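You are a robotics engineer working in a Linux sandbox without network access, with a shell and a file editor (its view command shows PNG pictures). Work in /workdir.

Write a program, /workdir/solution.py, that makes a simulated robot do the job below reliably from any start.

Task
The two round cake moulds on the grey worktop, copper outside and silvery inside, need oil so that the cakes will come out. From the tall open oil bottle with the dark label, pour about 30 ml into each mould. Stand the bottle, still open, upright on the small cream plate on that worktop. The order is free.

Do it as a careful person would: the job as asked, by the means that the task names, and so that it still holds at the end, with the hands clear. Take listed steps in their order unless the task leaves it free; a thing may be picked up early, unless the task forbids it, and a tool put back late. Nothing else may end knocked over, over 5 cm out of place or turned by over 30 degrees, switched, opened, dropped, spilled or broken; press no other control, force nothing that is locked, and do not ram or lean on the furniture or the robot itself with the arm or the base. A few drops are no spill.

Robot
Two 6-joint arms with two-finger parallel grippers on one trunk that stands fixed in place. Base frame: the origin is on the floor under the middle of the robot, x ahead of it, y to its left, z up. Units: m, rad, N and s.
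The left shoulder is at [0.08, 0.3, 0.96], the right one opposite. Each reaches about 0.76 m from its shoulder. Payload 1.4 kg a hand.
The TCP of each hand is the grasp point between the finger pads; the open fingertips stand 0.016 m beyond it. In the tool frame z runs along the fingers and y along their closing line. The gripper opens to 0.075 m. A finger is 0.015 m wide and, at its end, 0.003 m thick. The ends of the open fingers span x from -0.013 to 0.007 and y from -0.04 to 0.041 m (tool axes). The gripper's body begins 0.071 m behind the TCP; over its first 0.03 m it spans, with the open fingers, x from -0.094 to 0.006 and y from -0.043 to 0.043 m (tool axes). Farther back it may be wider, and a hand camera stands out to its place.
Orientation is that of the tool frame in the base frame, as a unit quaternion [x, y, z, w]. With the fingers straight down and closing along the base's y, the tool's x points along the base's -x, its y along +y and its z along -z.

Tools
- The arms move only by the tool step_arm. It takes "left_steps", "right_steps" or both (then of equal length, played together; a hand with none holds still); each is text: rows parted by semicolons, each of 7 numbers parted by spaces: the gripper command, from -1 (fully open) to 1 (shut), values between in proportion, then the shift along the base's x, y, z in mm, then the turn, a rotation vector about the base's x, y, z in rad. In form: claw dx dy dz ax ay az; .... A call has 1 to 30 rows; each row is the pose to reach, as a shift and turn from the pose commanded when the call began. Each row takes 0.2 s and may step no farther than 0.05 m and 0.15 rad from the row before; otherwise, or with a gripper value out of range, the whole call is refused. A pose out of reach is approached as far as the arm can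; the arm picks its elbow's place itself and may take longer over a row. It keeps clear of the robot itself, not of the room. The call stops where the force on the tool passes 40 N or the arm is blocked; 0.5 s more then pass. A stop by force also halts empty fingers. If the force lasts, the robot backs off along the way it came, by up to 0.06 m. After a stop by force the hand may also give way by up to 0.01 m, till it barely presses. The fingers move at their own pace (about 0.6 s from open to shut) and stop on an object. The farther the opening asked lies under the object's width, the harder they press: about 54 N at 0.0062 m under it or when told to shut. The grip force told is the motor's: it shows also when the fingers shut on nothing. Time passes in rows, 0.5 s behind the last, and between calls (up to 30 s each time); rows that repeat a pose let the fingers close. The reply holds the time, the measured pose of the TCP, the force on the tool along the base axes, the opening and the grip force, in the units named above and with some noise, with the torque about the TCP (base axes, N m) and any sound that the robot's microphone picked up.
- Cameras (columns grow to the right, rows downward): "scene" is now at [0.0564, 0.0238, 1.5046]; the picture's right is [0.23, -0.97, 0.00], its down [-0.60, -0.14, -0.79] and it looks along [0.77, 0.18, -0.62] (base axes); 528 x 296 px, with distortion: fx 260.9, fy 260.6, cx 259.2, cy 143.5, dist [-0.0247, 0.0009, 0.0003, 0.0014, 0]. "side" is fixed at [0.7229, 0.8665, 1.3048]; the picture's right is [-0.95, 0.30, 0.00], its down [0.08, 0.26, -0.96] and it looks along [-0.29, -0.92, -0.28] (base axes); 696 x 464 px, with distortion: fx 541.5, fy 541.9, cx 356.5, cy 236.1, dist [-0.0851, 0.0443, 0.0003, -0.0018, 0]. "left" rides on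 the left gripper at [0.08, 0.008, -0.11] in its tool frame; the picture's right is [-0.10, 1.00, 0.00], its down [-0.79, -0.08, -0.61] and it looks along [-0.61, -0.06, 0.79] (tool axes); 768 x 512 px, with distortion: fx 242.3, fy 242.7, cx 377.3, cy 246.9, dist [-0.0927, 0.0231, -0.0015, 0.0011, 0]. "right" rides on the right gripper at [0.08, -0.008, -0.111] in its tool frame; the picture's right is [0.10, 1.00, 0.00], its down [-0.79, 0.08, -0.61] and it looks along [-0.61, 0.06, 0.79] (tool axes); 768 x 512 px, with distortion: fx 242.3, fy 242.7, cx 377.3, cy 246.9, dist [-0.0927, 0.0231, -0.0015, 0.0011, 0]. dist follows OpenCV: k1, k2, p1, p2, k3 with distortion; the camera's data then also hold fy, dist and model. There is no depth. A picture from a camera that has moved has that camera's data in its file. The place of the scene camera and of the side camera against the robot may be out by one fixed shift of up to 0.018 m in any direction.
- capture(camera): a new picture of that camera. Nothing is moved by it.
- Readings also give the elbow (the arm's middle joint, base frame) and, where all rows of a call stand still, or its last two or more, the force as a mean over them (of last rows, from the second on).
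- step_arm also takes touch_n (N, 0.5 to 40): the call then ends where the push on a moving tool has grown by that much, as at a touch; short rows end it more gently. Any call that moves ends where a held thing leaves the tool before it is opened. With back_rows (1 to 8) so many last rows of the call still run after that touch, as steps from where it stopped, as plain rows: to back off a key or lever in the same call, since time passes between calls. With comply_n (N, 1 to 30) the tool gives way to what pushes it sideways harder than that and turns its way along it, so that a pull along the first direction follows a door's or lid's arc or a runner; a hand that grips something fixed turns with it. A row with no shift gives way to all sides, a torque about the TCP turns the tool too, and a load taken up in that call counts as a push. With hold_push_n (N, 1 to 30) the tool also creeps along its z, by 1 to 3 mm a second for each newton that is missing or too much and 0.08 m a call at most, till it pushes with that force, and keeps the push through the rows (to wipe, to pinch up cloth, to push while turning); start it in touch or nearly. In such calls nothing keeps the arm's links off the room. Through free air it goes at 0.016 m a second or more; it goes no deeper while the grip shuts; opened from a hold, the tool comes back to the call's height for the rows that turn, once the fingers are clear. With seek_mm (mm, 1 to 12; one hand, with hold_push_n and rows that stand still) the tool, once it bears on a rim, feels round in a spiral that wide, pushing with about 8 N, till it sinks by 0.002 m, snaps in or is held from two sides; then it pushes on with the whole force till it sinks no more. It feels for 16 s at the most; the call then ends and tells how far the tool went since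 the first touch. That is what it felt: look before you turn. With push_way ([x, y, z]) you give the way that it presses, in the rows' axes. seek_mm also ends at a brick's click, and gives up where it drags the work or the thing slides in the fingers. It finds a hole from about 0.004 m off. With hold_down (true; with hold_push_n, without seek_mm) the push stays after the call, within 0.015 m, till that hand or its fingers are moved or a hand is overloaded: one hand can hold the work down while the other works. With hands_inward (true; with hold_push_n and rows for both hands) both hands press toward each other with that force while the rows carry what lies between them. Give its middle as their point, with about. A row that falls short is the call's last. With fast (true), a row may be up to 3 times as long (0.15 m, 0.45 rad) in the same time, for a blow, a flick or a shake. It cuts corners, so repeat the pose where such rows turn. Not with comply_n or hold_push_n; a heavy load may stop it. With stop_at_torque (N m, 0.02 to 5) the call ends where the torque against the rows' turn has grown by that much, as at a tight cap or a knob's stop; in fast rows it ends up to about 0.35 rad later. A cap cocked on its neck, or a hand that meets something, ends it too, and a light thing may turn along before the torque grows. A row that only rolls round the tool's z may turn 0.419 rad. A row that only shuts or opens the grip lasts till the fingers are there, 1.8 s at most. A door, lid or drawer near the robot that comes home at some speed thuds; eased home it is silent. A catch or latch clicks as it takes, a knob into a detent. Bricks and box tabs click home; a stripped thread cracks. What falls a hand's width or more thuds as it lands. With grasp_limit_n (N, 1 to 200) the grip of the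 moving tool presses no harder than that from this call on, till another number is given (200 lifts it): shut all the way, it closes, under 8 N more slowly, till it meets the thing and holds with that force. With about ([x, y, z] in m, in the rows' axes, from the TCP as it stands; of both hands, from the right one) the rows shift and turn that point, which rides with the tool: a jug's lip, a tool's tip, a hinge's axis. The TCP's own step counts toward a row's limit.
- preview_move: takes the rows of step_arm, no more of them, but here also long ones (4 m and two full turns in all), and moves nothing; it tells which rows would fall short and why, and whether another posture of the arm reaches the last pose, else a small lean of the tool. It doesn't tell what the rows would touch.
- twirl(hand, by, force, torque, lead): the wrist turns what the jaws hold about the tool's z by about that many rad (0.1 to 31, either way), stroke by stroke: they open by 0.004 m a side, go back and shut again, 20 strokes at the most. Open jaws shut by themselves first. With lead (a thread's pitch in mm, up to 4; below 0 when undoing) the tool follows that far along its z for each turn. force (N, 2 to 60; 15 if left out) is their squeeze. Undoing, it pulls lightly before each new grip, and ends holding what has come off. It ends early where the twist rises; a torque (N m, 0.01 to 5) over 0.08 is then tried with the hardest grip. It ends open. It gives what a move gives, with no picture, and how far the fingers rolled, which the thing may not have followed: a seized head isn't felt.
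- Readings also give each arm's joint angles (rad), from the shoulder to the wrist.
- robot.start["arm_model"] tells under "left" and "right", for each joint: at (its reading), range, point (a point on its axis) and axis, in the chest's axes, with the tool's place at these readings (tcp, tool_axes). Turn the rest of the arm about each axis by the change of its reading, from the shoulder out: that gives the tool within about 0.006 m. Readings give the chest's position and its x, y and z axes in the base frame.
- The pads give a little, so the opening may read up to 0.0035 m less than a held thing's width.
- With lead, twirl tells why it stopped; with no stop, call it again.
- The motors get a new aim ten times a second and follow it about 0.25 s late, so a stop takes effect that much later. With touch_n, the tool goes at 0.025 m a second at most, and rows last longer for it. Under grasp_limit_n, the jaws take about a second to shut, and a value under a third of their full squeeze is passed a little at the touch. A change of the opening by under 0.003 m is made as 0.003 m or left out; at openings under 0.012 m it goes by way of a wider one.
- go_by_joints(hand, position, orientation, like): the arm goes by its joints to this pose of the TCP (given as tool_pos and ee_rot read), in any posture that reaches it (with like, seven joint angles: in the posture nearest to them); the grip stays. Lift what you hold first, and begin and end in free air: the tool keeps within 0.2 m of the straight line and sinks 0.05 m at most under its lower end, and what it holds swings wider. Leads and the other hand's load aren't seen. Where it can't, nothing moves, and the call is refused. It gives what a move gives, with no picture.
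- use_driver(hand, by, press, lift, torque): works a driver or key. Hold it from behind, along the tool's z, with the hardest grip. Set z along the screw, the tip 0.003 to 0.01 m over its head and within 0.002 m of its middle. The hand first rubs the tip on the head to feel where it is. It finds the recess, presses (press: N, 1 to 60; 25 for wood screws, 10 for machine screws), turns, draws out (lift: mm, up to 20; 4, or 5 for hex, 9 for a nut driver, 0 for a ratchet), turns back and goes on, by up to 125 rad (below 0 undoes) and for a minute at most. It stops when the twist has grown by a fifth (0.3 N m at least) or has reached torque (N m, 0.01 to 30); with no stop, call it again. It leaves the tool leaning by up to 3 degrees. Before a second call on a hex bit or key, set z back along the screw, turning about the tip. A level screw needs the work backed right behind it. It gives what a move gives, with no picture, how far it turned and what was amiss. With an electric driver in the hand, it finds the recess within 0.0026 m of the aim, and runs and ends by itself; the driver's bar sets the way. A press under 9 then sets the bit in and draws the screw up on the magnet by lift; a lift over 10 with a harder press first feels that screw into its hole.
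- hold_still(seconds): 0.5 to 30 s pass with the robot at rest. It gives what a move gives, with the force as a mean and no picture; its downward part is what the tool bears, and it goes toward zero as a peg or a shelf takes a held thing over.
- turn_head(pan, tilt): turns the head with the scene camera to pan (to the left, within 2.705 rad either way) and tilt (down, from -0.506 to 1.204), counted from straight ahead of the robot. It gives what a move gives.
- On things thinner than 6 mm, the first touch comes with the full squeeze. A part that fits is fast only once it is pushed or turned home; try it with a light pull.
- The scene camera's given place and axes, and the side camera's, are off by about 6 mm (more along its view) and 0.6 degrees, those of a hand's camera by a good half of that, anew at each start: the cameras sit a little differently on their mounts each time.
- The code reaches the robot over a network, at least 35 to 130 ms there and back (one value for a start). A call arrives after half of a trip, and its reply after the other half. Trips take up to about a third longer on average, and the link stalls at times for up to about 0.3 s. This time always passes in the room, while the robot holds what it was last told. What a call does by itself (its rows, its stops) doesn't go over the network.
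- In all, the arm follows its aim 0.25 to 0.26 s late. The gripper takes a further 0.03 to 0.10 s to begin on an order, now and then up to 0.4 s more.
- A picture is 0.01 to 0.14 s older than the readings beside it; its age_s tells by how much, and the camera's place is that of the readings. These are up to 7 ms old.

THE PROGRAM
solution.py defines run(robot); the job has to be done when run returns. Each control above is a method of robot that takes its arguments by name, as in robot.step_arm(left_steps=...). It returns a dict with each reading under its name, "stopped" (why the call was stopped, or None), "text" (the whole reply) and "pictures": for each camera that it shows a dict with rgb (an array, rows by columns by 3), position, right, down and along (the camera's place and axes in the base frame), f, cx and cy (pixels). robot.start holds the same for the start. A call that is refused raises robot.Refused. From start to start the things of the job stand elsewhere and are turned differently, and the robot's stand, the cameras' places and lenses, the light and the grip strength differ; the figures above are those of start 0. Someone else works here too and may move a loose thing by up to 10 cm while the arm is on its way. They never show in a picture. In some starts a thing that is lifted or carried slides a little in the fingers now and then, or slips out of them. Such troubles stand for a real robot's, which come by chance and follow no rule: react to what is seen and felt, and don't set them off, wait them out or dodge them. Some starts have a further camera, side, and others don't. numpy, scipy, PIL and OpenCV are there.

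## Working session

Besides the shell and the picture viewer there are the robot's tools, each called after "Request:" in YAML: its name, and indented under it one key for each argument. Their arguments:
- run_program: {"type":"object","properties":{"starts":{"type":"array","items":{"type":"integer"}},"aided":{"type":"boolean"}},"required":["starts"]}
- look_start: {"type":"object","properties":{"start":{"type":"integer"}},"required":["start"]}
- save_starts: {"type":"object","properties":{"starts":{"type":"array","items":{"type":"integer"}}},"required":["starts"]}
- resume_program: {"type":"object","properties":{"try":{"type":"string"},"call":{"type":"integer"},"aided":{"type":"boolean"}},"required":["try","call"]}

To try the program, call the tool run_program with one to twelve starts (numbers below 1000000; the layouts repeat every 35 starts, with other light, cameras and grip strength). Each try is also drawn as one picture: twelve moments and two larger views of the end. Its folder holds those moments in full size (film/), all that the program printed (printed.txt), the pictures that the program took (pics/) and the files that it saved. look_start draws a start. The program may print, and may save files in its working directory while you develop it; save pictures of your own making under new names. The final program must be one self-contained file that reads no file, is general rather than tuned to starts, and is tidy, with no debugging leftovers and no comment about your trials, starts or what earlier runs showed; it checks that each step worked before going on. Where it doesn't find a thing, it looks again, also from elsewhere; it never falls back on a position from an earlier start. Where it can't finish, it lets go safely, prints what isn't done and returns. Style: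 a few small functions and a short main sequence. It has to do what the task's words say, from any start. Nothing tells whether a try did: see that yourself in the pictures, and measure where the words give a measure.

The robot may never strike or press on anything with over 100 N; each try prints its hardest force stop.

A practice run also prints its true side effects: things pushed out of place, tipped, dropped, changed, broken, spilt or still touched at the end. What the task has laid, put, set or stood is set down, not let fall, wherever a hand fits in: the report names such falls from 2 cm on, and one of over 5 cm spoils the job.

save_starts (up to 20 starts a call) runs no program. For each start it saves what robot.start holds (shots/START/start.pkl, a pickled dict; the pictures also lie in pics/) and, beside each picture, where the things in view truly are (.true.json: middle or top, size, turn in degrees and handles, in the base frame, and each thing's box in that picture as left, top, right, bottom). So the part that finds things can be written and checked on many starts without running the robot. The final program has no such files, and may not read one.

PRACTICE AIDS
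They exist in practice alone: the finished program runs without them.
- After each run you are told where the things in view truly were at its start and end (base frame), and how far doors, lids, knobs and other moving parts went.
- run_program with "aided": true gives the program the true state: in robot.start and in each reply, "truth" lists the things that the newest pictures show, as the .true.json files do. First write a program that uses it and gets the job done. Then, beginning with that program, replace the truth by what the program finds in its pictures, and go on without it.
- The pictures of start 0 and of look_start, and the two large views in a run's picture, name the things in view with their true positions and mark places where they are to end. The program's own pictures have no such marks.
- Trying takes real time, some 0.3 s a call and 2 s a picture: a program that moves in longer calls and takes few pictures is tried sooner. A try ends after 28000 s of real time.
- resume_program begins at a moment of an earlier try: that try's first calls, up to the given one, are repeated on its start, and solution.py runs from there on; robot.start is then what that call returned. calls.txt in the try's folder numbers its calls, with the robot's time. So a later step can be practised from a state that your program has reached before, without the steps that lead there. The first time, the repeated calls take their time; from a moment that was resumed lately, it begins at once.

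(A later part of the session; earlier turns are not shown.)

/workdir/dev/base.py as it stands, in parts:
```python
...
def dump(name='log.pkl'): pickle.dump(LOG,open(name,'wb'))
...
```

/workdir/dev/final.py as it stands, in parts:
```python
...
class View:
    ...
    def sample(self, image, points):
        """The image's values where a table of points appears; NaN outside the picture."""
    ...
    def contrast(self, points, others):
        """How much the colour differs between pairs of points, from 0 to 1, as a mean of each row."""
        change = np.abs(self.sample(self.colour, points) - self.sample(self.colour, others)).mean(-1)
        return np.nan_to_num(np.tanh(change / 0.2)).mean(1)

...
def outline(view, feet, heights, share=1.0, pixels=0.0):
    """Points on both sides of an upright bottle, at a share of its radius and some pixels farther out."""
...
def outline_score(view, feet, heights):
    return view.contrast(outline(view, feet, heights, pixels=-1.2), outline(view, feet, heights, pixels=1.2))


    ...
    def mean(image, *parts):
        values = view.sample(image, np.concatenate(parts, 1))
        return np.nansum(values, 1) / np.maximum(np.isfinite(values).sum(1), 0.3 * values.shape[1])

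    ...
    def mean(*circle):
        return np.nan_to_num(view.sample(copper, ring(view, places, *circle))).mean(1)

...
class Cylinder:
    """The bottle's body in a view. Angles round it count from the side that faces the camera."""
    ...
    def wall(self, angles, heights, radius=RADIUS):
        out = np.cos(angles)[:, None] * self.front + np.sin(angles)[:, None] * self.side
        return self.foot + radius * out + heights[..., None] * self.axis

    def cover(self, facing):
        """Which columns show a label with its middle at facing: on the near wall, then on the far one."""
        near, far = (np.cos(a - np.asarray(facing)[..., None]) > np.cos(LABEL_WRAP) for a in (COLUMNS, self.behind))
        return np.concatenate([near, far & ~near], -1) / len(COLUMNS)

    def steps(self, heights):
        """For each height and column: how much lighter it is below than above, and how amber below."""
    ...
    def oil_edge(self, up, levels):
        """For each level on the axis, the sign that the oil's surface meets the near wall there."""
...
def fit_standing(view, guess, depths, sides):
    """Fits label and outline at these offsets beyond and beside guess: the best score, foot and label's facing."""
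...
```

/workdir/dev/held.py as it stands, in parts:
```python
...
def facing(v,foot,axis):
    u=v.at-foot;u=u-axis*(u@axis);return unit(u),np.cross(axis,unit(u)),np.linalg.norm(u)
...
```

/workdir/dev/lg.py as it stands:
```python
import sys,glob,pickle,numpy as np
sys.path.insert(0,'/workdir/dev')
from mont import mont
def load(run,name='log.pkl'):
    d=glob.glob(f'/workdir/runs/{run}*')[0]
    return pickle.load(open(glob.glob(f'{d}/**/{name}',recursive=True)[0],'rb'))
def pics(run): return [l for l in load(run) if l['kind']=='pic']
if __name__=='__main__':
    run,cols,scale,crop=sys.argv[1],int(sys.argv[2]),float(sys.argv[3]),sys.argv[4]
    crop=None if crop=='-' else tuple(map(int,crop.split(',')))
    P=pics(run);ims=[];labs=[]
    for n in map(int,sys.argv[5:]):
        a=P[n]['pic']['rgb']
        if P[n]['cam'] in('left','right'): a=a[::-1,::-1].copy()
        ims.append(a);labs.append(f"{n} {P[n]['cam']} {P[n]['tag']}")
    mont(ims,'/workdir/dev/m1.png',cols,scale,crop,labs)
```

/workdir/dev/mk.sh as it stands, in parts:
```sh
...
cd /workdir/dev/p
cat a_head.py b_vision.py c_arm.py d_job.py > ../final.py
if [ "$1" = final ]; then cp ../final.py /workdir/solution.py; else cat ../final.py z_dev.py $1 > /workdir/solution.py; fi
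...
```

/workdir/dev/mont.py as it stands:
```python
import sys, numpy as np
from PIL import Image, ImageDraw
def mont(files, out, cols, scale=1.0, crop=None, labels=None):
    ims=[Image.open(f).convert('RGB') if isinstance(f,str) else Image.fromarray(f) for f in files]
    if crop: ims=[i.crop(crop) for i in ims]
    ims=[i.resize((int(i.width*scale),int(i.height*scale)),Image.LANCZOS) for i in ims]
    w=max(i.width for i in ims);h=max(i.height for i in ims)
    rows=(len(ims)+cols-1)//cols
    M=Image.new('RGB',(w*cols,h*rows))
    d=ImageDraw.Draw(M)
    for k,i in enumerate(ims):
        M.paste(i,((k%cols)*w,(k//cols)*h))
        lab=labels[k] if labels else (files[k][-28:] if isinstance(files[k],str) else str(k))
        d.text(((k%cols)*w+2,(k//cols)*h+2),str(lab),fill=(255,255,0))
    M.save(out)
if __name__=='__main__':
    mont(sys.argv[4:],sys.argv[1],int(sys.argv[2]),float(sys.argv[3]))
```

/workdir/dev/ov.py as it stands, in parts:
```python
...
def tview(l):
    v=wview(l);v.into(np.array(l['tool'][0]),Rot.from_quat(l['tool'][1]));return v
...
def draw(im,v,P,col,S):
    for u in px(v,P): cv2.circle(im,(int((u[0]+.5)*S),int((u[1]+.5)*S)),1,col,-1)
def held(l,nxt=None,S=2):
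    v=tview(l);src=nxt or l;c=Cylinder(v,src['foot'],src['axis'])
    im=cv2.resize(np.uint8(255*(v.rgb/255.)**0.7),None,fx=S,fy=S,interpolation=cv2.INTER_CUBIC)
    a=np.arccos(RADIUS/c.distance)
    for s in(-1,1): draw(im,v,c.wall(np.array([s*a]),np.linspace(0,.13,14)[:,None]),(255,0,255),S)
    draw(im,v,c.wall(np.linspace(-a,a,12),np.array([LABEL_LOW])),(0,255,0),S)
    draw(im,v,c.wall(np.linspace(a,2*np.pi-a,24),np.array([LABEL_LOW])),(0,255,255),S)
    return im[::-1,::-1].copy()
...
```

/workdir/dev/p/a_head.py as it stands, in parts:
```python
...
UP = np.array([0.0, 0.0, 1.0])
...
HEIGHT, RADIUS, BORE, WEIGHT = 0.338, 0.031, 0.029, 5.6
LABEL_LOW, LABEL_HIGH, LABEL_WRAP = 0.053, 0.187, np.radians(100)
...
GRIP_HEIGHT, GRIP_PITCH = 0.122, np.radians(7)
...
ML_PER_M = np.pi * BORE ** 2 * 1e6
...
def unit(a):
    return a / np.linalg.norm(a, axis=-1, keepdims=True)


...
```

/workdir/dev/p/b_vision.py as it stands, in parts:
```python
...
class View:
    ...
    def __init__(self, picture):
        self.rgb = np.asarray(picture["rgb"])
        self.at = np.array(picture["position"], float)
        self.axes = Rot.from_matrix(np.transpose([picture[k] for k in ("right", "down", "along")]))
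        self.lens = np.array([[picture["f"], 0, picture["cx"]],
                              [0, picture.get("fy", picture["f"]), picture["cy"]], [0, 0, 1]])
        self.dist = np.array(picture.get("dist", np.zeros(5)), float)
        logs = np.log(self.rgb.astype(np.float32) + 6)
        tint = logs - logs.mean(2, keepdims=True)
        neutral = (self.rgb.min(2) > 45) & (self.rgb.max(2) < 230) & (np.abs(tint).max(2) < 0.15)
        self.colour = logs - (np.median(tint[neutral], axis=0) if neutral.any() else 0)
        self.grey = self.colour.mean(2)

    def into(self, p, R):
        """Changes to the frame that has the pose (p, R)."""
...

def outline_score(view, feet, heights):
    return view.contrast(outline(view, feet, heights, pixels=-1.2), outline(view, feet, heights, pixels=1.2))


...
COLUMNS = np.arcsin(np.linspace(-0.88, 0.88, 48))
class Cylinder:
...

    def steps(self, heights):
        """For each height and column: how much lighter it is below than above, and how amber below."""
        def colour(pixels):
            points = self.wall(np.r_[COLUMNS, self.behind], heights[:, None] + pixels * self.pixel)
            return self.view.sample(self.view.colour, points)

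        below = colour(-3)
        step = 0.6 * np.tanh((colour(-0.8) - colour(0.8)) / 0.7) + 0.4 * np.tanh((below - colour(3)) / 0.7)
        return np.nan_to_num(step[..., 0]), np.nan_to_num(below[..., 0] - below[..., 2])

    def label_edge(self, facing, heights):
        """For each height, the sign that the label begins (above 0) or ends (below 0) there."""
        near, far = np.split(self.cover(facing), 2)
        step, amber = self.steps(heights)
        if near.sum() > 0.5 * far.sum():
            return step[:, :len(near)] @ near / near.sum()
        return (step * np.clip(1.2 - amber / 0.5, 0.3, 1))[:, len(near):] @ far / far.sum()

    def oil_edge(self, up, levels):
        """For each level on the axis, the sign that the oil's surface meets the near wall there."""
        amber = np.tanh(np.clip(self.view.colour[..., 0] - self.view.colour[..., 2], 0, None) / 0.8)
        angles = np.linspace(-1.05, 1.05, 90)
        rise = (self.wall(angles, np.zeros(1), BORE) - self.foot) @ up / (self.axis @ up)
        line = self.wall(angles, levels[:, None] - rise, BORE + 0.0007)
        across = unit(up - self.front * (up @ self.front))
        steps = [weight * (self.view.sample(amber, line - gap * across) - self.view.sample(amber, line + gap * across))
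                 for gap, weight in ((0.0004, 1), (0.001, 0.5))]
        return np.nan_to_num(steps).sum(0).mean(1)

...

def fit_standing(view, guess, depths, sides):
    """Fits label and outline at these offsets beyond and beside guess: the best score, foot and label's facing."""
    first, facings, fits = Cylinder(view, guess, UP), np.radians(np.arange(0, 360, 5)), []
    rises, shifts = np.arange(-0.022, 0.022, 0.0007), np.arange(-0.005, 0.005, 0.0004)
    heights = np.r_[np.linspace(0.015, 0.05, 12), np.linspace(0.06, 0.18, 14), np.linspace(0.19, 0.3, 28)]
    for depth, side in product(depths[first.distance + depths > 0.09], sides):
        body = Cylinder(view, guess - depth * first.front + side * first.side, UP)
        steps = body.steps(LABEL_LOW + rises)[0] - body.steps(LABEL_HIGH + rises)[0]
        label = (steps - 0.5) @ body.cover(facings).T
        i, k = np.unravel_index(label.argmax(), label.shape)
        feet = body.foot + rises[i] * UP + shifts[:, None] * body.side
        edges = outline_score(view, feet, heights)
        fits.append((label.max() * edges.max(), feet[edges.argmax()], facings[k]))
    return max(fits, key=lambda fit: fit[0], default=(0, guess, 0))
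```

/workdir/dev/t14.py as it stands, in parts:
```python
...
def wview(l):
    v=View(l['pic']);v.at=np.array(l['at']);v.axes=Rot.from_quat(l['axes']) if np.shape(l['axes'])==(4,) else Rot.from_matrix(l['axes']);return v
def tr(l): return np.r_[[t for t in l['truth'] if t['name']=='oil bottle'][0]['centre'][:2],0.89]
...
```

```bash
cd /workdir; python - <<'EOF'
import sys;sys.path.insert(0,'dev')
from lg import *
import re
np.set_printoptions(precision=1,suppress=True,linewidth=170)
for run in ('016_start10','016_start29'):
    L=load(run);lag={int(m[1]):(m[2],m[3]) for m in re.finditer(r'c(\d+) move r 1 .*?(err.*?\].*?\]).*?lag (.*?) op',open(f'runs/{run}/trace.txt').read())}
    prev=None;n=0
    for i,l in enumerate(L):
        if l['kind']=='step_arm':
            q=np.array(l['r']['right_joint angles'])
            if i+1 in lag and float(lag[i+1][1].split()[1])>7.6 and n<22:
                n+=1;print(i+1,lag[i+1][1],'moved',np.degrees(q-prev)[[1,3,4]],'aim-q',np.degrees(l['aim']-q)[[1,3,4]],'trim',np.degrees(l['trim'].sum(0))[[1,3,4]],lag[i+1][0])
            prev=q
EOF
```

```text
20 46  8.3 moved [-2.4 -3.5  6.6] aim-q [-1.1 -1.3 -5.8] trim [-0.  -0.5 -0.3] err [-0.9 -0.1 -4.5] [-0.5  0.6  0.4]
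21 43  8.4 moved [ -3.7 -15.4  18.7] aim-q [-0.8 -0.9 -6.7] trim [-0.1 -0.7 -0.6] err [-0.3 -3.5  2.6] [-0.2  0.2 -0.6]
99 43  7.8 moved [ 20.   -2.5 -17.2] aim-q [-1.5 -1.  -5.3] trim [-0.4 -0.4 -0.1] err [-0.1  1.9 -2.7] [ 0.1  0.3 -0.1]
126 41  8.0 moved [-3.9 -4.1  8.4] aim-q [-1.  -0.7 -6.2] trim [-0.9 -0.3  0.1] err [-1.9 -0.8  1.3] [-0.   0.4  0.2]
133 44  8.1 moved [ 20.5  -2.6 -17.7] aim-q [-1.4 -0.9 -5.9] trim [-0.5 -0.4 -0.3] err [-0.1 -0.1 -2.2] [0.2 0.5 0.1]
135 44  8.3 moved [ 1.   2.3 -3.6] aim-q [-1.2 -0.9 -6.3] trim [-0.5 -0.3 -0.6] err [-0.7 -1.  -0.6] [-0.1  0.3  0. ]
20 53  9.1 moved [-1.4 -3.9  6.6] aim-q [-1.5 -1.1 -6.5] trim [ 0.1 -0.2 -0.5] err [-0.8 -2.3 -8.5] [-0.2  1.2  0.1]
21 52  9.0 moved [ -1.3 -16.2  16.5] aim-q [-1.3 -1.2 -6.4] trim [-0.1 -0.4 -1. ] err [-0.7  1.  -1.6] [-0.1  0.3  0.1]
23 47  8.1 moved [-17.8  29.1 -12.2] aim-q [-1.  -1.6 -5.6] trim [-0.1 -0.6 -1.1] err [ 0.1 -1.1 -2.3] [ 0.5  0.  -0.1]
102 39  7.9 moved [-56.6  42.2  17. ] aim-q [-1.4 -0.8 -5.6] trim [-0.1 -0.7 -0.8] err [ 2.5 -2.6 -1.9] [-0.3  0.2  0.3]
104 51  9.2 moved [ 19.7  -0.2 -19.2] aim-q [-1.3 -1.7 -6.2] trim [-0.7 -0.3 -0.6] err [-2.3  3.5 -5.4] [-0.2  0.7  0.1]
106 48  8.6 moved [ 1.5  1.5 -4.9] aim-q [-1.3 -1.5 -5.9] trim [-0.6 -0.9 -0.7] err [ 0.1 -0.1  1. ] [-0.  -0.3 -0.3]
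107 46  8.3 moved [ 1.5  2.4 -4.1] aim-q [-1.  -1.6 -5.7] trim [-0.6 -0.9 -0.5] err [-0.7 -0.2  2.3] [ 0.1 -0.4  0.2]
108 44  8.1 moved [ 1.4  1.1 -2.8] aim-q [-1.  -1.2 -5.9] trim [-0.6 -0.9 -0.5] err [ 0.1 -1.5  4.4] [-0.3 -0.5 -0.2]
127 46  8.7 moved [-3.8 -4.7  8.3] aim-q [-1.1 -1.2 -6.4] trim [-0.9 -1.2 -0.4] err [ 0.1 -0.5  4.7] [-0.2 -0.2  0.1]
128 46  8.8 moved [ -4.8 -14.6  19.6] aim-q [-0.7 -1.4 -6.7] trim [-0.6 -0.8 -0.9] err [-2.1 -0.1  2.5] [-0.2 -0.  -0. ]
130 45  8.5 moved [-16.   16.4  -0.8] aim-q [-1.2 -1.4 -6.1] trim [-0.2 -0.8 -1.3] err [ 1.6  0.9 -3.6] [ 0.2  0.4 -0.2]
155 40  8.3 moved [-44.   31.2  32.6] aim-q [-0.8 -1.4 -6.1] trim [-0.2 -0.9 -1. ] err [-0.6 -2.  -1.5] [ 0.2  0.3 -0.3]
157 46  8.6 moved [ 16.5   2.6 -20.5] aim-q [-1.2 -1.2 -6.2] trim [-0.3 -0.8 -1.2] err [1.2 0.8 1. ] [-0.1 -0.2  0.1]
159 43  8.1 moved [ 1.1  2.5 -5.3] aim-q [-1.1 -1.1 -5.8] trim [-0.4 -0.7 -1. ] err [ 0.9 -0.7  2.3] [ 0.2 -0.5 -0.3]
160 45  8.4 moved [ 1.5  2.7 -3.5] aim-q [-1.  -1.3 -6.1] trim [-0.5 -0.6 -0.7] err [-0.9  0.5 -0.5] [-0.2  0.2  0.3]
177 41  7.9 moved [-3.7 -4.2  7.7] aim-q [-0.7 -1.1 -6. ] trim [-0.4 -0.6 -0.6] err [-0.7  0.9  2.2] [-0.1 -0.2  0.6]
178 43  8.0 moved [ -4.3 -14.4  18.8] aim-q [-0.7 -1.5 -5.8] trim [-0.2 -0.6 -0.7] err [-0.7 -1.5 -0.5] [-0.1 -0.1 -0.3]
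180 40  7.8 moved [-17.   16.6  -0.4] aim-q [-0.6 -1.3 -6. ] trim [-0.1 -0.8 -0.6] err [ 0.1  0.5 -1.8] [0.  0.4 0.1]
181 38  7.8 moved [ 5.  -7.6  4.8] aim-q [-1.2 -0.9 -5.7] trim [-0.2 -0.7 -0.8] err [ 2.1 -0.8 -1.2] [0.1 0.2 0. ]
183 49  9.0 moved [ 16.5   3.1 -20. ] aim-q [-1.3 -1.5 -6.2] trim [-0.6 -0.5 -0.8] err [-1.3  1.1 -4.4] [0.2 0.6 0.1]
185 45  8.5 moved [ 1.1  1.8 -3.8] aim-q [-1.1 -1.2 -6.2] trim [-0.6 -0.8 -0.9] err [-0.1  0.   2.4] [ 0.1 -0.3  0.3]
186 47  8.8 moved [ 2.1  2.5 -4.2] aim-q [-1.2 -1.2 -6.3] trim [-0.5 -0.7 -1. ] err [-0.2 -1.2 -1.3] [-0.1  0.2 -0.4]
```

```bash
cd /workdir; grep -v 'refit\|label\| oil \|move r\|LEFT\|DASH\|mould' runs/016_start29/trace.txt | awk '/stand_on_plate/{n++} n>=1' | sed 's/bias.*\]  (/(/; s/  */ /g' | awk '/look pic/{L=$5" "$6$7$8$9;next} /hold grip/{H=$0;next} /set_down/{print H} {print $0, (/standing/?L:"")}' | head -48 | cut -c1-120
```

```text
 166.8 == stand_on_plate 
 172.0 search pic 43 plate_score 0.553 -0.332 e[-1. -6.5] 0.91 

 176.9 == set_down 
 184.1 == let_go 
 190.8 standing e [-13.8 -4.3] z 0.8958 phi 165 sc 0.47 46 ([0.562,-0.328,1.064],0,
 198.1 search pic 47 plate_score 0.551 -0.334 e[-3. -8.5] 0.56 
 198.1 search pic 48 bottle_score 0.570 -0.341 e[ 8. -12.5] 0.44 
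 198.1 == pick_up 
 200.9 standing e [-14.9 -2.7] z 0.8966 phi 165 sc 0.40 49 ([0.562,-0.328,1.064],0,
 207.5 standing e [-13.7 -4.3] z 0.8967 phi 165 sc 0.48 50 ([0.562,-0.328,1.064],0,
 214.4 standing e [-13.9 -4.7] z 0.8961 phi 165 sc 0.48 51 ([0.562,-0.328,1.064],0,
 269.5 == stand_on_plate 
 273.5 search pic 63 plate_score 0.553 -0.332 e[-1. -6.5] 0.91 
 269.5 hold grip 126.9 z 1.1 y -0.1 pitch 8.5 roll 0.1
 278.3 == set_down 
 283.7 == let_go 
 289.7 standing e [13.5 -5.9] z 0.8881 phi 300 sc 0.30 66 ([0.565,-0.33,1.064],0,
 289.7 TROUBLE the bottle stands off the plate's middle 
 289.7 == recover 
 289.7 == let_go 
 296.5 == pick_up 
 298.1 standing e [-14.4 -3.3] z 0.8973 phi 165 sc 0.39 67 ([0.565,-0.33,1.064],0,
 304.1 standing e [-13.2 -2.5] z 0.8967 phi 165 sc 0.55 68 ([0.565,-0.33,1.064],0,
 311.0 standing e [-13.5 -4.1] z 0.8961 phi 165 sc 0.53 69 ([0.565,-0.33,1.064],0,
 329.9 == stand_on_plate 
 332.8 search pic 71 plate_score 0.553 -0.332 e[-1. -6.5] 0.92 
 326.5 hold grip 123.0 z 1.3 y -0.5 pitch 7.6 roll -0.1
 337.6 == set_down 
 344.6 == let_go 
 350.1 standing e [13.6 -0.7] z 0.8867 phi 65 sc 0.37 74 ([0.566,-0.331,1.064],0,
 350.1 TROUBLE the bottle stands off the plate's middle 
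 350.1 == recover 
 350.1 == let_go 
 356.4 == pick_up 
 358.0 standing e [-21.2 -3.1] z 0.8749 phi 60 sc 0.31 75 ([0.566,-0.331,1.064],0,
 358.0 TROUBLE the bottle isn't where it was 
 358.0 == recover 
 358.0 == let_go 
 364.0 == pick_up 
 366.2 search pic 76 bottle_score 0.574 -0.345 e[ 8. -14.] 0.45 
 370.0 standing e [-13.1 -3.5] z 0.8978 phi 165 sc 0.34 77 ([0.566,-0.331,1.064],0,
 377.1 standing e [-12.6 -2.7] z 0.8972 phi 165 sc 0.53 78 ([0.566,-0.331,1.064],0,
 384.3 standing e [-13.6 -3.9] z 0.8966 phi 165 sc 0.54 79 ([0.566,-0.331,1.064],0,
 403.1 == stand_on_plate 
 406.1 search pic 81 plate_score 0.553 -0.332 e[-1. -6.5] 0.90 
 399.7 hold grip 122.8 z 1.7 y -0.3 pitch 7.4 roll -0.1
 410.9 == set_down 
```

```bash
cd /workdir; grep standing runs/016_start29/trace.txt | head -3;  python dev/lg.py 016_start29 4 1 200,60,560,512 5 7 66 74 75 68 69 77
```

```text
  19.7    standing e [11.7 -3.7] z 0.8985 phi 165 sc 0.56
  26.6    standing e [ 4.1 -5.6] z 0.8986 phi 165 sc 0.66
  34.0    standing e [ 0.8 -6.6] z 0.9001 phi 165 sc 0.61
```

View /workdir/dev/m1.png

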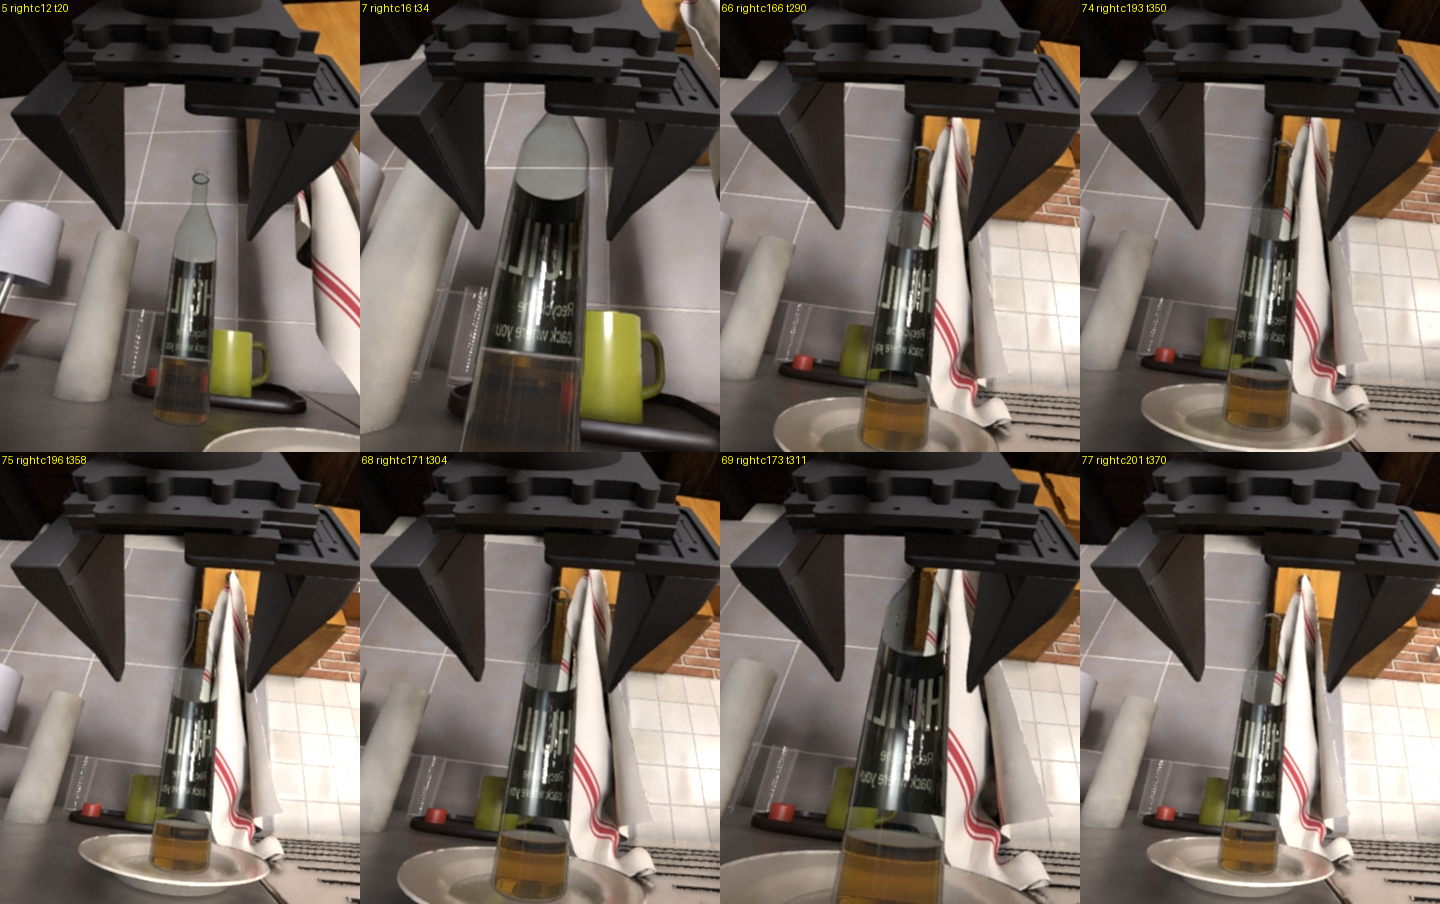

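```bash
cd /workdir; cat > dev/t18.py <<'EOF'
exec(open('/workdir/dev/ov.py').read().split("if __name__=='__main__':\n    ims")[0])
for run,ks in (('016_start10',(5,6,7,45,46,47,41,52)),('016_start29',(5,6,7,46,49,50,51,66,74,75,77,78,79)),('016_start32',(5,6,7)),('015_start3',(5,6,7))):
    P=pics(run)
    for k in ks:
        v=wview(P[k]);T=tr(P[k]);u=unit((T-v.at)*[1,1,0])
        z0={'016_start10':.895,'016_start29':.896,'016_start32':.893,'015_start3':.889}[run]
        best=[]
        for H in (np.linspace(0.012,0.205,50),np.linspace(0.012,0.33,80)):
            D=np.arange(-0.03,0.03,0.001);S=np.arange(-0.012,0.012,0.0003);sd=np.cross(UP,u)
            F=(T*[1,1,0]+z0*UP+D[:,None,None]*u+S[None,:,None]*sd)
            sc=outline_score(v,F.reshape(-1,3),H).reshape(len(D),len(S));i=sc.max(1).argmax()
            best.append('%5.1f %.2f/%.2f'%(D[i]*1e3,sc.max(),sc.max(1)[abs(D-D[i])>0.012].max()))
        s,f,phi=fit_standing(v,T,np.arange(-0.03,0.03,0.001),[0])
        print(run[4:],k,'d %.2f'%np.linalg.norm((T-v.at)[:2]),'outline',*best,'| label %5.1f z %.3f %.2f'%((f-T)@u*1e3,f[2],s))
ims=[]
for run,k in (('016_start10',8),('016_start10',40),('016_start10',48),('016_start29',52)):
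    P=pics(run);nx=[l for l in P[k+1:k+30] if 'foot' in l] or [l for l in P[:k] if 'foot' in l][-1:]
    if k in (40,48): nx=[l for l in P[:k] if 'foot' in l][-1:]
    ims.append(held(P[k],nx[0])[200:,500:1000])
mont(ims,'/workdir/dev/m1.png',4,0.8,None,list('abcd'))
EOF
python dev/t18.py
```

```text
start10 5 d 0.32 outline   8.0 0.92/0.91   6.0 0.85/0.79 | label   8.0 z 0.895 0.76
start10 6 d 0.24 outline  18.0 0.89/0.85   3.0 0.85/0.80 | label   5.0 z 0.895 0.73
start10 7 d 0.17 outline   9.0 0.89/0.83  -1.0 0.75/0.70 | label   4.0 z 0.895 0.55
start10 45 d 0.33 outline  27.0 0.91/0.90   9.0 0.76/0.73 | label   1.0 z 0.895 0.59
start10 46 d 0.25 outline  13.0 0.92/0.90  -1.0 0.83/0.79 | label   1.0 z 0.896 0.69
start10 47 d 0.18 outline   8.0 0.94/0.91   2.0 0.78/0.72 | label  -1.0 z 0.895 0.54
start10 41 d 0.24 outline  11.0 0.90/0.88   0.0 0.81/0.76 | label  -0.0 z 0.895 0.61
start10 52 d 0.27 outline  21.0 0.92/0.89   1.0 0.79/0.74 | label  17.0 z 0.882 0.49
start29 5 d 0.34 outline  19.0 0.92/0.90  -6.0 0.79/0.74 | label  12.0 z 0.899 0.50
start29 6 d 0.24 outline   9.0 0.89/0.87 -11.0 0.86/0.72 | label   1.0 z 0.898 0.50
start29 7 d 0.18 outline  -3.0 0.89/0.89 -15.0 0.77/0.70 | label  -2.0 z 0.900 0.40
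start29 46 d 0.26 outline -13.0 0.86/0.83   4.0 0.82/0.80 | label -14.0 z 0.896 0.32
start29 49 d 0.34 outline  20.0 0.90/0.90  -2.0 0.87/0.86 | label  28.0 z 0.896 0.38
start29 50 d 0.27 outline -13.0 0.94/0.92   6.0 0.88/0.83 | label -10.0 z 0.876 0.39
start29 51 d 0.19 outline -13.0 0.94/0.87 -13.0 0.81/0.77 | label   7.0 z 0.874 0.33
start29 66 d 0.28 outline -15.0 0.92/0.90 -15.0 0.88/0.87 | label  12.0 z 0.888 0.31
start29 74 d 0.29 outline -16.0 0.93/0.91   9.0 0.89/0.88 | label  13.0 z 0.886 0.38
start29 75 d 0.32 outline -14.0 0.91/0.90 -15.0 0.88/0.88 | label -22.0 z 0.875 0.33
start29 77 d 0.32 outline  -3.0 0.92/0.92   6.0 0.85/0.85 | label -26.0 z 0.876 0.32
start29 78 d 0.26 outline -12.0 0.96/0.92 -13.0 0.91/0.87 | label  19.0 z 0.887 0.43
start29 79 d 0.19 outline -13.0 0.95/0.88 -12.0 0.84/0.77 | label  26.0 z 0.885 0.33
start32 5 d 0.33 outline  24.0 0.96/0.94  -4.0 0.87/0.78 | label  -7.0 z 0.893 0.52
start32 6 d 0.26 outline  12.0 0.93/0.92  -7.0 0.89/0.82 | label  -8.0 z 0.893 0.57
start32 7 d 0.19 outline  -2.0 0.93/0.86  -8.0 0.89/0.76 | label  -8.0 z 0.892 0.25
start3 5 d 0.32 outline  24.0 0.94/0.93   8.0 0.82/0.77 | label   5.0 z 0.889 0.59
start3 6 d 0.25 outline  18.0 0.94/0.89   6.0 0.86/0.79 | label   5.0 z 0.890 0.70
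start3 7 d 0.18 outline   6.0 0.92/0.83   3.0 0.87/0.76 | label   4.0 z 0.890 0.50
```

View /workdir/dev/m1.png

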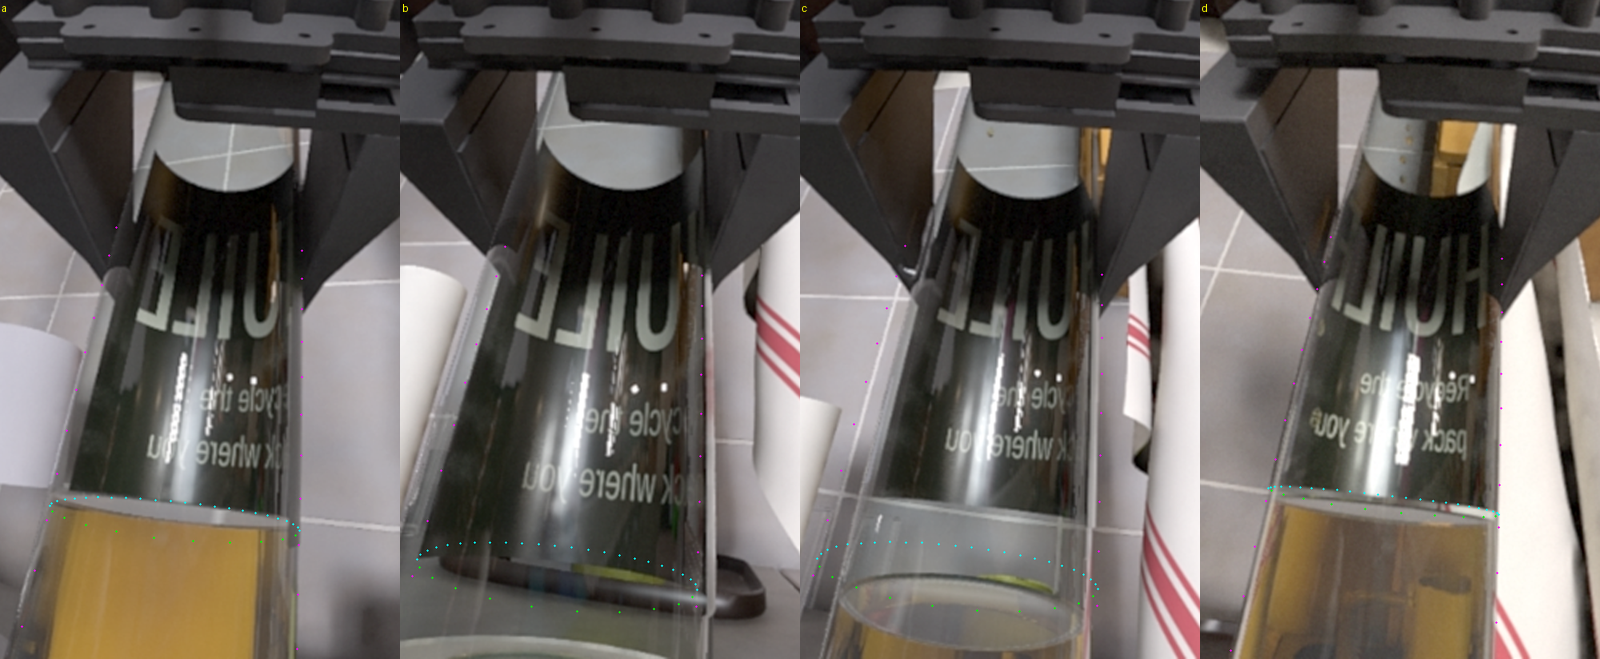

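```bash
cd /workdir; cat > dev/t19.py <<'EOF'
exec(open('/workdir/dev/t14.py').read().split("if __name__")[0])
CASES=[('016_start10',(5,6,7),4,.895),('016_start10',(45,46,47,41,52),0,.895),('016_start29',(5,6,7),-12,.896),('016_start29',(46,49,50,51,66,67,68,69,74,75,77,78,79),-13,.896),
('016_start32',(5,6,7),-8,.893),('015_start3',(5,6,7),5,.889),('006_start8',(2,3),-6,.899),('006_start14',(2,3),-2,.892),('006_start16',(2,3),-10,.9),('006_start25',(2,3),0,.889),('013_start10',(22,25),-1,.894)]
D=np.arange(-0.07,0.09,0.002);Z=np.arange(-0.02,0.0201,0.0007);FA=np.radians(np.arange(0,360,5))
H=np.r_[np.linspace(0.012,0.05,12),np.linspace(0.06,0.18,18),np.linspace(0.19,0.33,30)]
out=[]
for run,ks,d0,z0 in CASES:
    P=pics(run)
    for k in ks:
        v=wview(P[k]);T=tr(P[k]);u=unit((T-v.at)*[1,1,0]);sd=np.cross(UP,u);T=(T+d0*1e-3*u)*[1,1,0]+z0*UP
        S=np.arange(-0.012,0.012,0.0003);T=T+S[outline_score(v,T+S[:,None]*sd,H).argmax()]*sd
        r,g,b=np.moveaxis(v.colour,-1,0);amber=np.tanh(np.clip(r-b,0,None)/0.5)
        top=[];bot=[];ol=[];foot=[];by=[]
        for d in D:
            c=Cylinder(v,T+d*u,UP);cv=c.cover(FA)
            top.append((-c.steps(LABEL_HIGH+Z)[0]-0.25)@cv.T);bot.append((c.steps(LABEL_LOW+Z)[0]-0.25)@cv.T)
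            S=np.arange(-0.002,0.002,0.0004);F=(c.foot+S[:,None]*sd+Z[::7,None,None]*UP).reshape(-1,3)
            e=np.array([v.contrast(outline(v,F,H,pixels=o-1.2),outline(v,F,H,pixels=o+1.2)) for o in (0,2.5,4,6)]).reshape(4,len(Z[::7]),-1)
            j=e[0].argmax(1);e=e[:,np.arange(len(j)),j];ol.append([np.interp(Z,Z[::7],x) for x in e])
            a=np.linspace(-1,1,16);f=lambda dz:v.sample(amber,c.wall(a,Z[:,None]+dz,0.029))
            foot.append(np.nan_to_num(f(0.005)-f(-0.002)).mean(1))
        out.append(dict(name=f'{run[1:3]}_{run[9:]}_{k}',dist=np.linalg.norm((T-v.at)[:2]),z0=z0,plate=k>20,top=np.array(top),bot=np.array(bot),ol=np.array(ol),foot=np.array(foot)))
pickle.dump((D,Z,FA,out),open('/workdir/dev/stand.pkl','wb'))
EOF
time python dev/t19.py; cat > dev/t20.py <<'EOF'
import pickle,numpy as np
D,Z,FA,out=pickle.load(open('/workdir/dev/stand.pkl','rb'))
def ev(name,f,show=False):
    rows=[]
    for o in out:
        zz=o['z0']+Z-(0.8945+0.003*o['plate'])
        s=f(o['top'],o['bot'],o['ol'][:,0,:,None],o['ol'][:,1:,:,None],o['foot'][...,None],zz[:,None]).max(2)
        i,k=np.unravel_index(s.argmax(),s.shape);good=abs(D)<0.009;bad=abs(D)>0.019
        rows.append((D[i]*1e3,Z[k]*1e3,s[good].max(),s[bad].max()))
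    r=np.array(rows);m=r[:,2]-r[:,3]
    print('%-28s'%name,'>8:',(abs(r[:,0])>8.5).sum(),'>19:',(abs(r[:,0])>19).sum(),'z>5:',(abs(r[:,1])>5).sum(),'true min %.2f med %.2f'%(r[:,2].min(),np.median(r[:,2])),'false max %.2f'%r[:,3].max(),'margin',np.sort(m/np.abs(r[:,2]))[:6].round(2))
    if show: print(' '.join('%s:%.0f/%.0f'%(o['name'],*x[:2]) for o,x in zip(out,r) if abs(x[0])>6.5))
if __name__=='__main__':
    ev('now',lambda t,b,e,x,f,z:(t+b)*e,1)
    ev('e^3',lambda t,b,e,x,f,z:(t+b)*e**3)
    ev('top2',lambda t,b,e,x,f,z:(1.5*t+.5*b)*e)
    ev('top2 e^3',lambda t,b,e,x,f,z:(1.5*t+.5*b)*e**3,1)
    ev('foot',lambda t,b,e,x,f,z:(t+b+f)*e,1)
    ev('prior',lambda t,b,e,x,f,z:(t+b)*e*np.exp(-(z/.025)**2))
    ev('beyond',lambda t,b,e,x,f,z:(t+b)*(e-.5*x.max(1)),1)
    ev('beyond mean',lambda t,b,e,x,f,z:(t+b)*(e-.7*x.mean(1)),1)
    ev('all',lambda t,b,e,x,f,z:(1.4*t+.6*b+.6*f)*(e-.5*x.max(1))*np.exp(-(z/.03)**2),1)
EOF
python dev/t20.py
```

```text
now                          >8: 6 >19: 3 z>5: 2 true min 0.20 med 0.54 false max 0.57 margin [-1.89 -0.51 -0.25 -0.03  0.    0.09]
16_10_52:18/-13 16_29_5:24/2 16_29_6:14/2 16_29_7:12/4 16_29_49:40/-0 16_29_66:24/-7
e^3                          >8: 5 >19: 3 z>5: 1 true min 0.11 med 0.31 false max 0.29 margin [-1.37 -0.43 -0.02  0.04  0.14  0.16]
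top2                         >8: 3 >19: 1 z>5: 0 true min 0.34 med 0.61 false max 0.69 margin [-0.38 -0.13  0.13  0.17  0.18  0.2 ]
top2 e^3                     >8: 4 >19: 1 z>5: 1 true min 0.23 med 0.35 false max 0.45 margin [-0.04  0.19  0.2   0.23  0.25  0.26]
16_29_5:26/3 16_29_6:14/2 16_29_7:10/4 06_8_3:10/10
foot                         >8: 4 >19: 1 z>5: 2 true min 0.32 med 0.67 false max 0.72 margin [-0.25 -0.19  0.    0.04  0.19  0.19]
16_10_52:18/-13 16_29_6:14/2 16_29_7:12/4 16_29_66:26/-7 16_32_6:8/4
prior                        >8: 5 >19: 3 z>5: 1 true min 0.19 med 0.54 false max 0.55 margin [-1.89 -0.33 -0.24 -0.02  0.19  0.19]
beyond                       >8: 4 >19: 2 z>5: 1 true min 0.16 med 0.40 false max 0.37 margin [-1.4  -0.28 -0.18  0.24  0.27  0.3 ]
16_29_5:22/2 16_29_6:14/2 16_29_7:10/4 16_29_66:24/-7
beyond mean                  >8: 4 >19: 2 z>5: 1 true min 0.15 med 0.39 false max 0.38 margin [-1.4  -0.16  0.05  0.26  0.28  0.29]
16_29_5:22/2 16_29_6:14/2 16_29_7:10/4 16_29_66:24/-7
all                          >8: 2 >19: 0 z>5: 0 true min 0.25 med 0.49 false max 0.36 margin [0.13 0.37 0.47 0.48 0.5  0.51]
16_29_6:14/2 16_29_7:10/4
real	2m27.553s
user	2m11.245s
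sys	0m1.659s
```

```bash
cd /workdir/dev/p; python - <<'EOF'
s=open('b_vision.py').read()
def rep(a,b,n=1):
    global s
    assert s.count(a)>=1,a
    s=s.replace(a,b,n)
a=s.index('def fit_standing')
s=s[:a]+'''def fit_standing(view, guess, depths, sides):
    """Fits the bottle at these offsets beyond and beside guess: the best score, foot and label's facing."""
    first, facings, fits = Cylinder(view, guess, UP), np.radians(np.arange(0, 360, 5)), []
    rises, shifts = np.arange(-0.02, 0.022, 0.0007), np.arange(-0.005, 0.005, 0.0004)
    heights = np.r_[np.linspace(0.012, 0.05, 12), np.linspace(0.06, 0.18, 18), np.linspace(0.19, 0.33, 30)]
    for depth, side in product(depths[first.distance + depths > 0.09], sides):
        body = Cylinder(view, guess - depth * first.front + side * first.side, UP)
        steps = 0.6 * body.steps(LABEL_LOW + rises) - 1.4 * body.steps(LABEL_HIGH + rises)
        marks = (steps - 0.5) @ body.cover(facings).T + 0.6 * body.foot_edge(rises)[:, None]
        marks *= np.exp(-(rises[:, None] / 0.03) ** 2)
        i, k = np.unravel_index(marks.argmax(), marks.shape)
        feet = body.foot + rises[i] * UP + shifts[:, None] * body.side
        foot = feet[[outline_score(view, feet, heights).argmax()]]
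        edge, *beyond = (outline_score(view, foot, heights, out)[0] for out in (0, 2.5, 4, 6))
        fits.append((max(marks.max(), 0) * (edge - 0.5 * max(beyond)), foot[0], facings[k]))
    return max(fits, key=lambda fit: fit[0], default=(0, guess, 0))
'''
rep('''def outline_score(view, feet, heights):
    return view.contrast(outline(view, feet, heights, pixels=-1.2), outline(view, feet, heights, pixels=1.2))
''','''def outline_score(view, feet, heights, out=0.0):
    return view.contrast(*(outline(view, feet, heights, pixels=out + across) for across in (-1.2, 1.2)))
''')
rep('''        self.grey = self.colour.mean(2)
''','''        self.grey = self.colour.mean(2)
        self.warmth = np.clip(self.colour[..., 0] - self.colour[..., 2], 0, None)
''')
a=s.index('    def steps(self');b=s.index('    def oil_edge')
s=s[:a]+'''    def band(self, image, heights, pixels=0):
        """The image's values for each height and column: on the near wall, then on the far one."""
        return self.view.sample(image, self.wall(np.r_[COLUMNS, self.behind], heights[:, None] + pixels * self.pixel))

    def steps(self, heights):
        """For each height and column: how much lighter it is below than above."""
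        red = self.view.colour[..., 0].copy()
        fine, wide = (np.tanh((self.band(red, heights, -n) - self.band(red, heights, n)) / 0.7) for n in (0.8, 3))
        return np.nan_to_num(0.6 * fine + 0.4 * wide)

    def foot_edge(self, heights):
        """For each height, the sign that the oil begins there."""
        walls = (self.wall(np.linspace(-1, 1, 16), heights[:, None] + rise, BORE) for rise in (0.005, -0.002))
        above, below = (np.tanh(self.view.sample(self.view.warmth, wall) / 0.5) for wall in walls)
        return np.nan_to_num(above - below).mean(1)

    def label_edge(self, facing, heights):
        """For each height, the sign that the label begins there. Below a line of its text it is dark again."""
        near, far = np.split(self.cover(facing), 2)
        red = self.view.colour[..., 0].copy()
        lasts = np.nan_to_num((self.band(red, heights - 0.008) - self.band(red, heights, 3)) / 0.5, nan=1)
        step = self.steps(heights) * np.clip(lasts, 0.2, 1)
        if near.sum() > 0.5 * far.sum():
            return step[:, :len(near)] @ near / near.sum()
        clear = np.clip(1.2 - np.nan_to_num(self.band(self.view.warmth, heights, -3)) / 0.5, 0.3, 1)
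        return (step * clear)[:, len(near):] @ far / far.sum()

'''+s[b:]
rep('''        amber = np.tanh(np.clip(self.view.colour[..., 0] - self.view.colour[..., 2], 0, None) / 0.8)
        angles = np.linspace(-1.05, 1.05, 90)
''','''        amber, angles = np.tanh(self.view.warmth / 0.8), np.linspace(-1.05, 1.05, 90)
''')
rep('''        self.grey = self.colour.mean(2)
''','''        self.grey, self.red = self.colour.mean(2), self.colour[..., 0].copy()
''')
rep("        red = self.view.colour[..., 0].copy()\n        fine","        red = self.view.red\n        fine")
rep("        near, far = np.split(self.cover(facing), 2)\n        red = self.view.colour[..., 0].copy()\n","        (near, far), red = np.split(self.cover(facing), 2), self.view.red\n")
open('b_vision.py','w').write(s)
EOF
cd /workdir; cat > dev/t21.py <<'EOF'
exec(open('/workdir/dev/t19.py').read().split("D=np.arange")[0])
rng=np.random.default_rng(0)
def see(v,g):
    sc,f,phi=fit_standing(v,g,np.arange(-0.11,0.07,0.003),np.linspace(-0.018,0.018,5))
    return fit_standing(v,f,np.arange(-0.004,0.004,0.0007),[0])
for run,ks,d0,z0 in CASES[int(sys.argv[1])::2]:
    P=pics(run);out=[]
    for k in ks:
        v=wview(P[k]);T=tr(P[k]);u=unit((T-v.at)*[1,1,0]);sd=np.cross(UP,u);T=T+d0*1e-3*u
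        t=time.process_time();sc,f,phi=see(v,T+np.r_[rng.uniform(-.015,.015,2),0.004*(k>20)]);t=time.process_time()-t
        s2=see(v,T+sd*rng.choice([-1,1])*rng.uniform(.035,.1))[0] if k==ks[0] or k==ks[-1] else 0
        out.append('%d:%.0f/%.0f %.0f° %.2f'%(k,(f-T)@u*1e3,(f[2]-z0)*1e3,np.degrees(phi),sc)+(' (%.2f)'%s2 if s2 else ''))
    print(run,' | '.join(out),'t%.1f'%t)
EOF
python dev/t21.py 0 > /tmp/a.txt & python dev/t21.py 1; wait; cat /tmp/a.txt
cat > dev/t22.py <<'EOF'
exec(open('/workdir/dev/ov.py').read().split("if __name__=='__main__':\n    ims")[0])
for run in sys.argv[1:]:
    P=[l for l in enumerate(pics(run)) if 'foot' in l[1]];out=[]
    for n,(k,l) in enumerate(P):
        nx=P[n+1][1] if n+1<len(P) and P[n+1][0]<k+3 else l
        v=tview(l);axis=nx['axis'];mid=nx['foot']-axis*(nx['foot']@axis);g=GRIP_HEIGHT+np.arange(-0.02,0.035,0.0001)
        e=Cylinder(v,mid,axis).label_edge(l['facing'],LABEL_LOW-g);i=e.argmax()
        out.append('%d:%.1f %.0f/%.0f'%(k,g[i]*1e3,e[i]*100,100*e[abs(g-g[i])>.004].max()))
    print(run,'%.0f'%np.degrees(l['facing']),' '.join(out))
EOF
python dev/t22.py 016_start10 016_start29 015_start3
```

```text
016_start10 45:5/2 165° 0.75 (0.11) | 46:0/1 160° 0.66 | 47:-0/0 165° 0.44 | 41:-0/-0 160° 0.60 | 52:-2/-0 165° 0.49 t5.8
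016_start29 46:-1/-0 165° 0.34 (0.01) | 49:-1/1 165° 0.42 | 50:1/1 165° 0.39 | 51:-1/-0 165° 0.40 | 66:3/1 165° 0.24 | 67:0/2 165° 0.45 | 68:-1/1 165° 0.43 | 69:-1/-0 165° 0.41 | 74:2/1 165° 0.48 | 75:2/2 165° 0.50 | 77:-0/2 165° 0.41 | 78:-0/1 165° 0.45 | 79:-1/1 165° 0.41 (0.08) t4.8
015_start3 5:4/1 0° 0.96 | 6:2/2 0° 1.07 | 7:-1/1 0° 0.71 (0.04) t5.2
006_start14 2:-1/-1 70° 0.49 (0.02) | 3:-0/-0 65° 0.50 t5.7
006_start25 2:-0/0 260° 0.60 (0.05) | 3:-0/-1 260° 0.60 (0.03) t5.4
016_start10 5:2/-1 160° 1.11 (0.17) | 6:1/-0 155° 0.73 | 7:-1/-0 205° 0.35 (0.04) t5.3
016_start29 5:1/-4 165° 0.52 | 6:14/2 165° 0.48 | 7:11/4 165° 0.38 (0.09) t4.7
016_start32 5:5/2 0° 1.01 (0.07) | 6:1/0 0° 0.86 | 7:-1/-0 0° 0.77 (0.03) t5.1
006_start8 2:5/2 0° 0.70 | 3:-1/-0 40° 0.47 t4.9
006_start16 2:3/1 0° 1.21 (0.03) | 3:0/0 0° 0.99 (0.02) t5.6
013_start10 22:-0/1 155° 0.63 (0.04) | 25:-1/1 155° 0.47 (0.03) t6.2
016_start10 165 8:124.1 49/7 9:125.2 40/18 10:125.0 34/13 11:125.2 55/13 13:125.4 37/21 14:125.7 36/18 15:125.2 57/16 17:125.1 41/16 18:125.1 34/11 19:124.7 59/18 21:127.7 43/20 22:127.6 40/9 23:127.6 54/16 24:127.6 48/10 25:127.3 61/20 27:127.3 57/10 28:127.4 55/8 29:127.6 63/21 31:127.6 62/9 32:127.6 65/8 33:127.0 63/21 35:133.5 64/11 36:133.2 64/9 37:133.1 65/13 48:122.2 62/39
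016_start29 165 8:122.4 49/13 9:131.1 33/20 10:131.1 30/14 11:131.6 51/20 13:131.2 29/25 14:131.4 31/22 15:131.5 34/19 16:131.1 49/22 18:131.2 32/24 19:131.4 32/21 20:131.7 53/22 22:131.4 34/25 23:131.3 33/26 24:131.3 56/22 26:131.1 35/33 27:107.7 28/23 28:131.5 40/29 29:131.2 41/20 30:137.4 44/21 32:137.4 41/32 33:136.9 40/29 34:136.5 53/22 36:136.2 44/24 37:135.9 44/23 38:139.1 44/20 40:139.1 38/29 41:138.7 41/25 42:143.2 43/24 52:120.5 54/6 53:127.5 46/33 54:127.1 47/35 55:127.1 61/26 57:127.2 47/32 58:127.1 46/28 59:127.4 61/28 61:127.2 51/28 62:126.9 57/22 70:122.9 54/18 80:122.7 55/21 88:126.5 49/17 97:121.9 56/22
015_start3 0 8:127.9 72/22 9:127.6 73/31 10:134.2 74/30 12:136.2 75/29 13:135.8 74/22 14:135.6 76/26 15:136.0 77/22 16:140.5 78/26
```

```bash
cd /workdir; cat > dev/ov2.py <<'EOF'
exec(open('/workdir/dev/ov.py').read().split("if __name__=='__main__':\n    ims")[0])
def gauge(l,nx):
    v=tview(l);axis=nx['axis'];mid=nx['foot']-axis*(nx['foot']@axis);g=GRIP_HEIGHT+np.arange(-0.007,0.03,0.0001)
    e=Cylinder(v,mid,axis).label_edge(l['facing'],LABEL_LOW-g);c=Cylinder(v,mid-g[e.argmax()]*axis,axis)
    up=Rot.from_quat(l['tool'][1]).inv().apply(UP);L=np.arange(0.01,0.1,0.0001);e=c.oil_edge(up,L)
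    return v,c,up,L[e.argmax()],e
def show(l,nx,S=2):
    v,c,up,lev,e=gauge(l,nx)
    im=cv2.resize(np.uint8(255*(v.rgb/255.)**0.7),None,fx=S,fy=S,interpolation=cv2.INTER_CUBIC)
    for a,col in ((np.linspace(-1.3,1.3,20),(255,0,0)),(np.linspace(1.4,4.9,24),(0,0,255))):
        rise=(c.wall(a,np.zeros(1),BORE)-c.foot)@up/(c.axis@up);draw(im,v,c.wall(a,lev-rise,BORE+.0007),col,S)
    return im[::-1,::-1].copy(),'%.1f cam%+.1f'%(lev*ML_PER_M,(v.at-c.foot-lev*c.axis)@up*1e3)
if __name__=='__main__':
    ims=[];labs=[]
    for a in sys.argv[2:]:
        run,ks=a.split(':');P=pics(run)
        for k in map(int,ks.split(',')):
            nx=[l for l in P[k+1:k+3] if 'foot' in l];im,lab=show(P[k],nx[0] if nx else P[k])
            ims.append(im[620:,500:900]);labs.append(f'{k} {lab}')
    mont(ims,'/workdir/dev/m1.png',int(sys.argv[1]),1,None,labs)
EOF
python dev/ov2.py 4 016_start10:9,21,27,31,32,35,36,37
```

```text
(no output)
```

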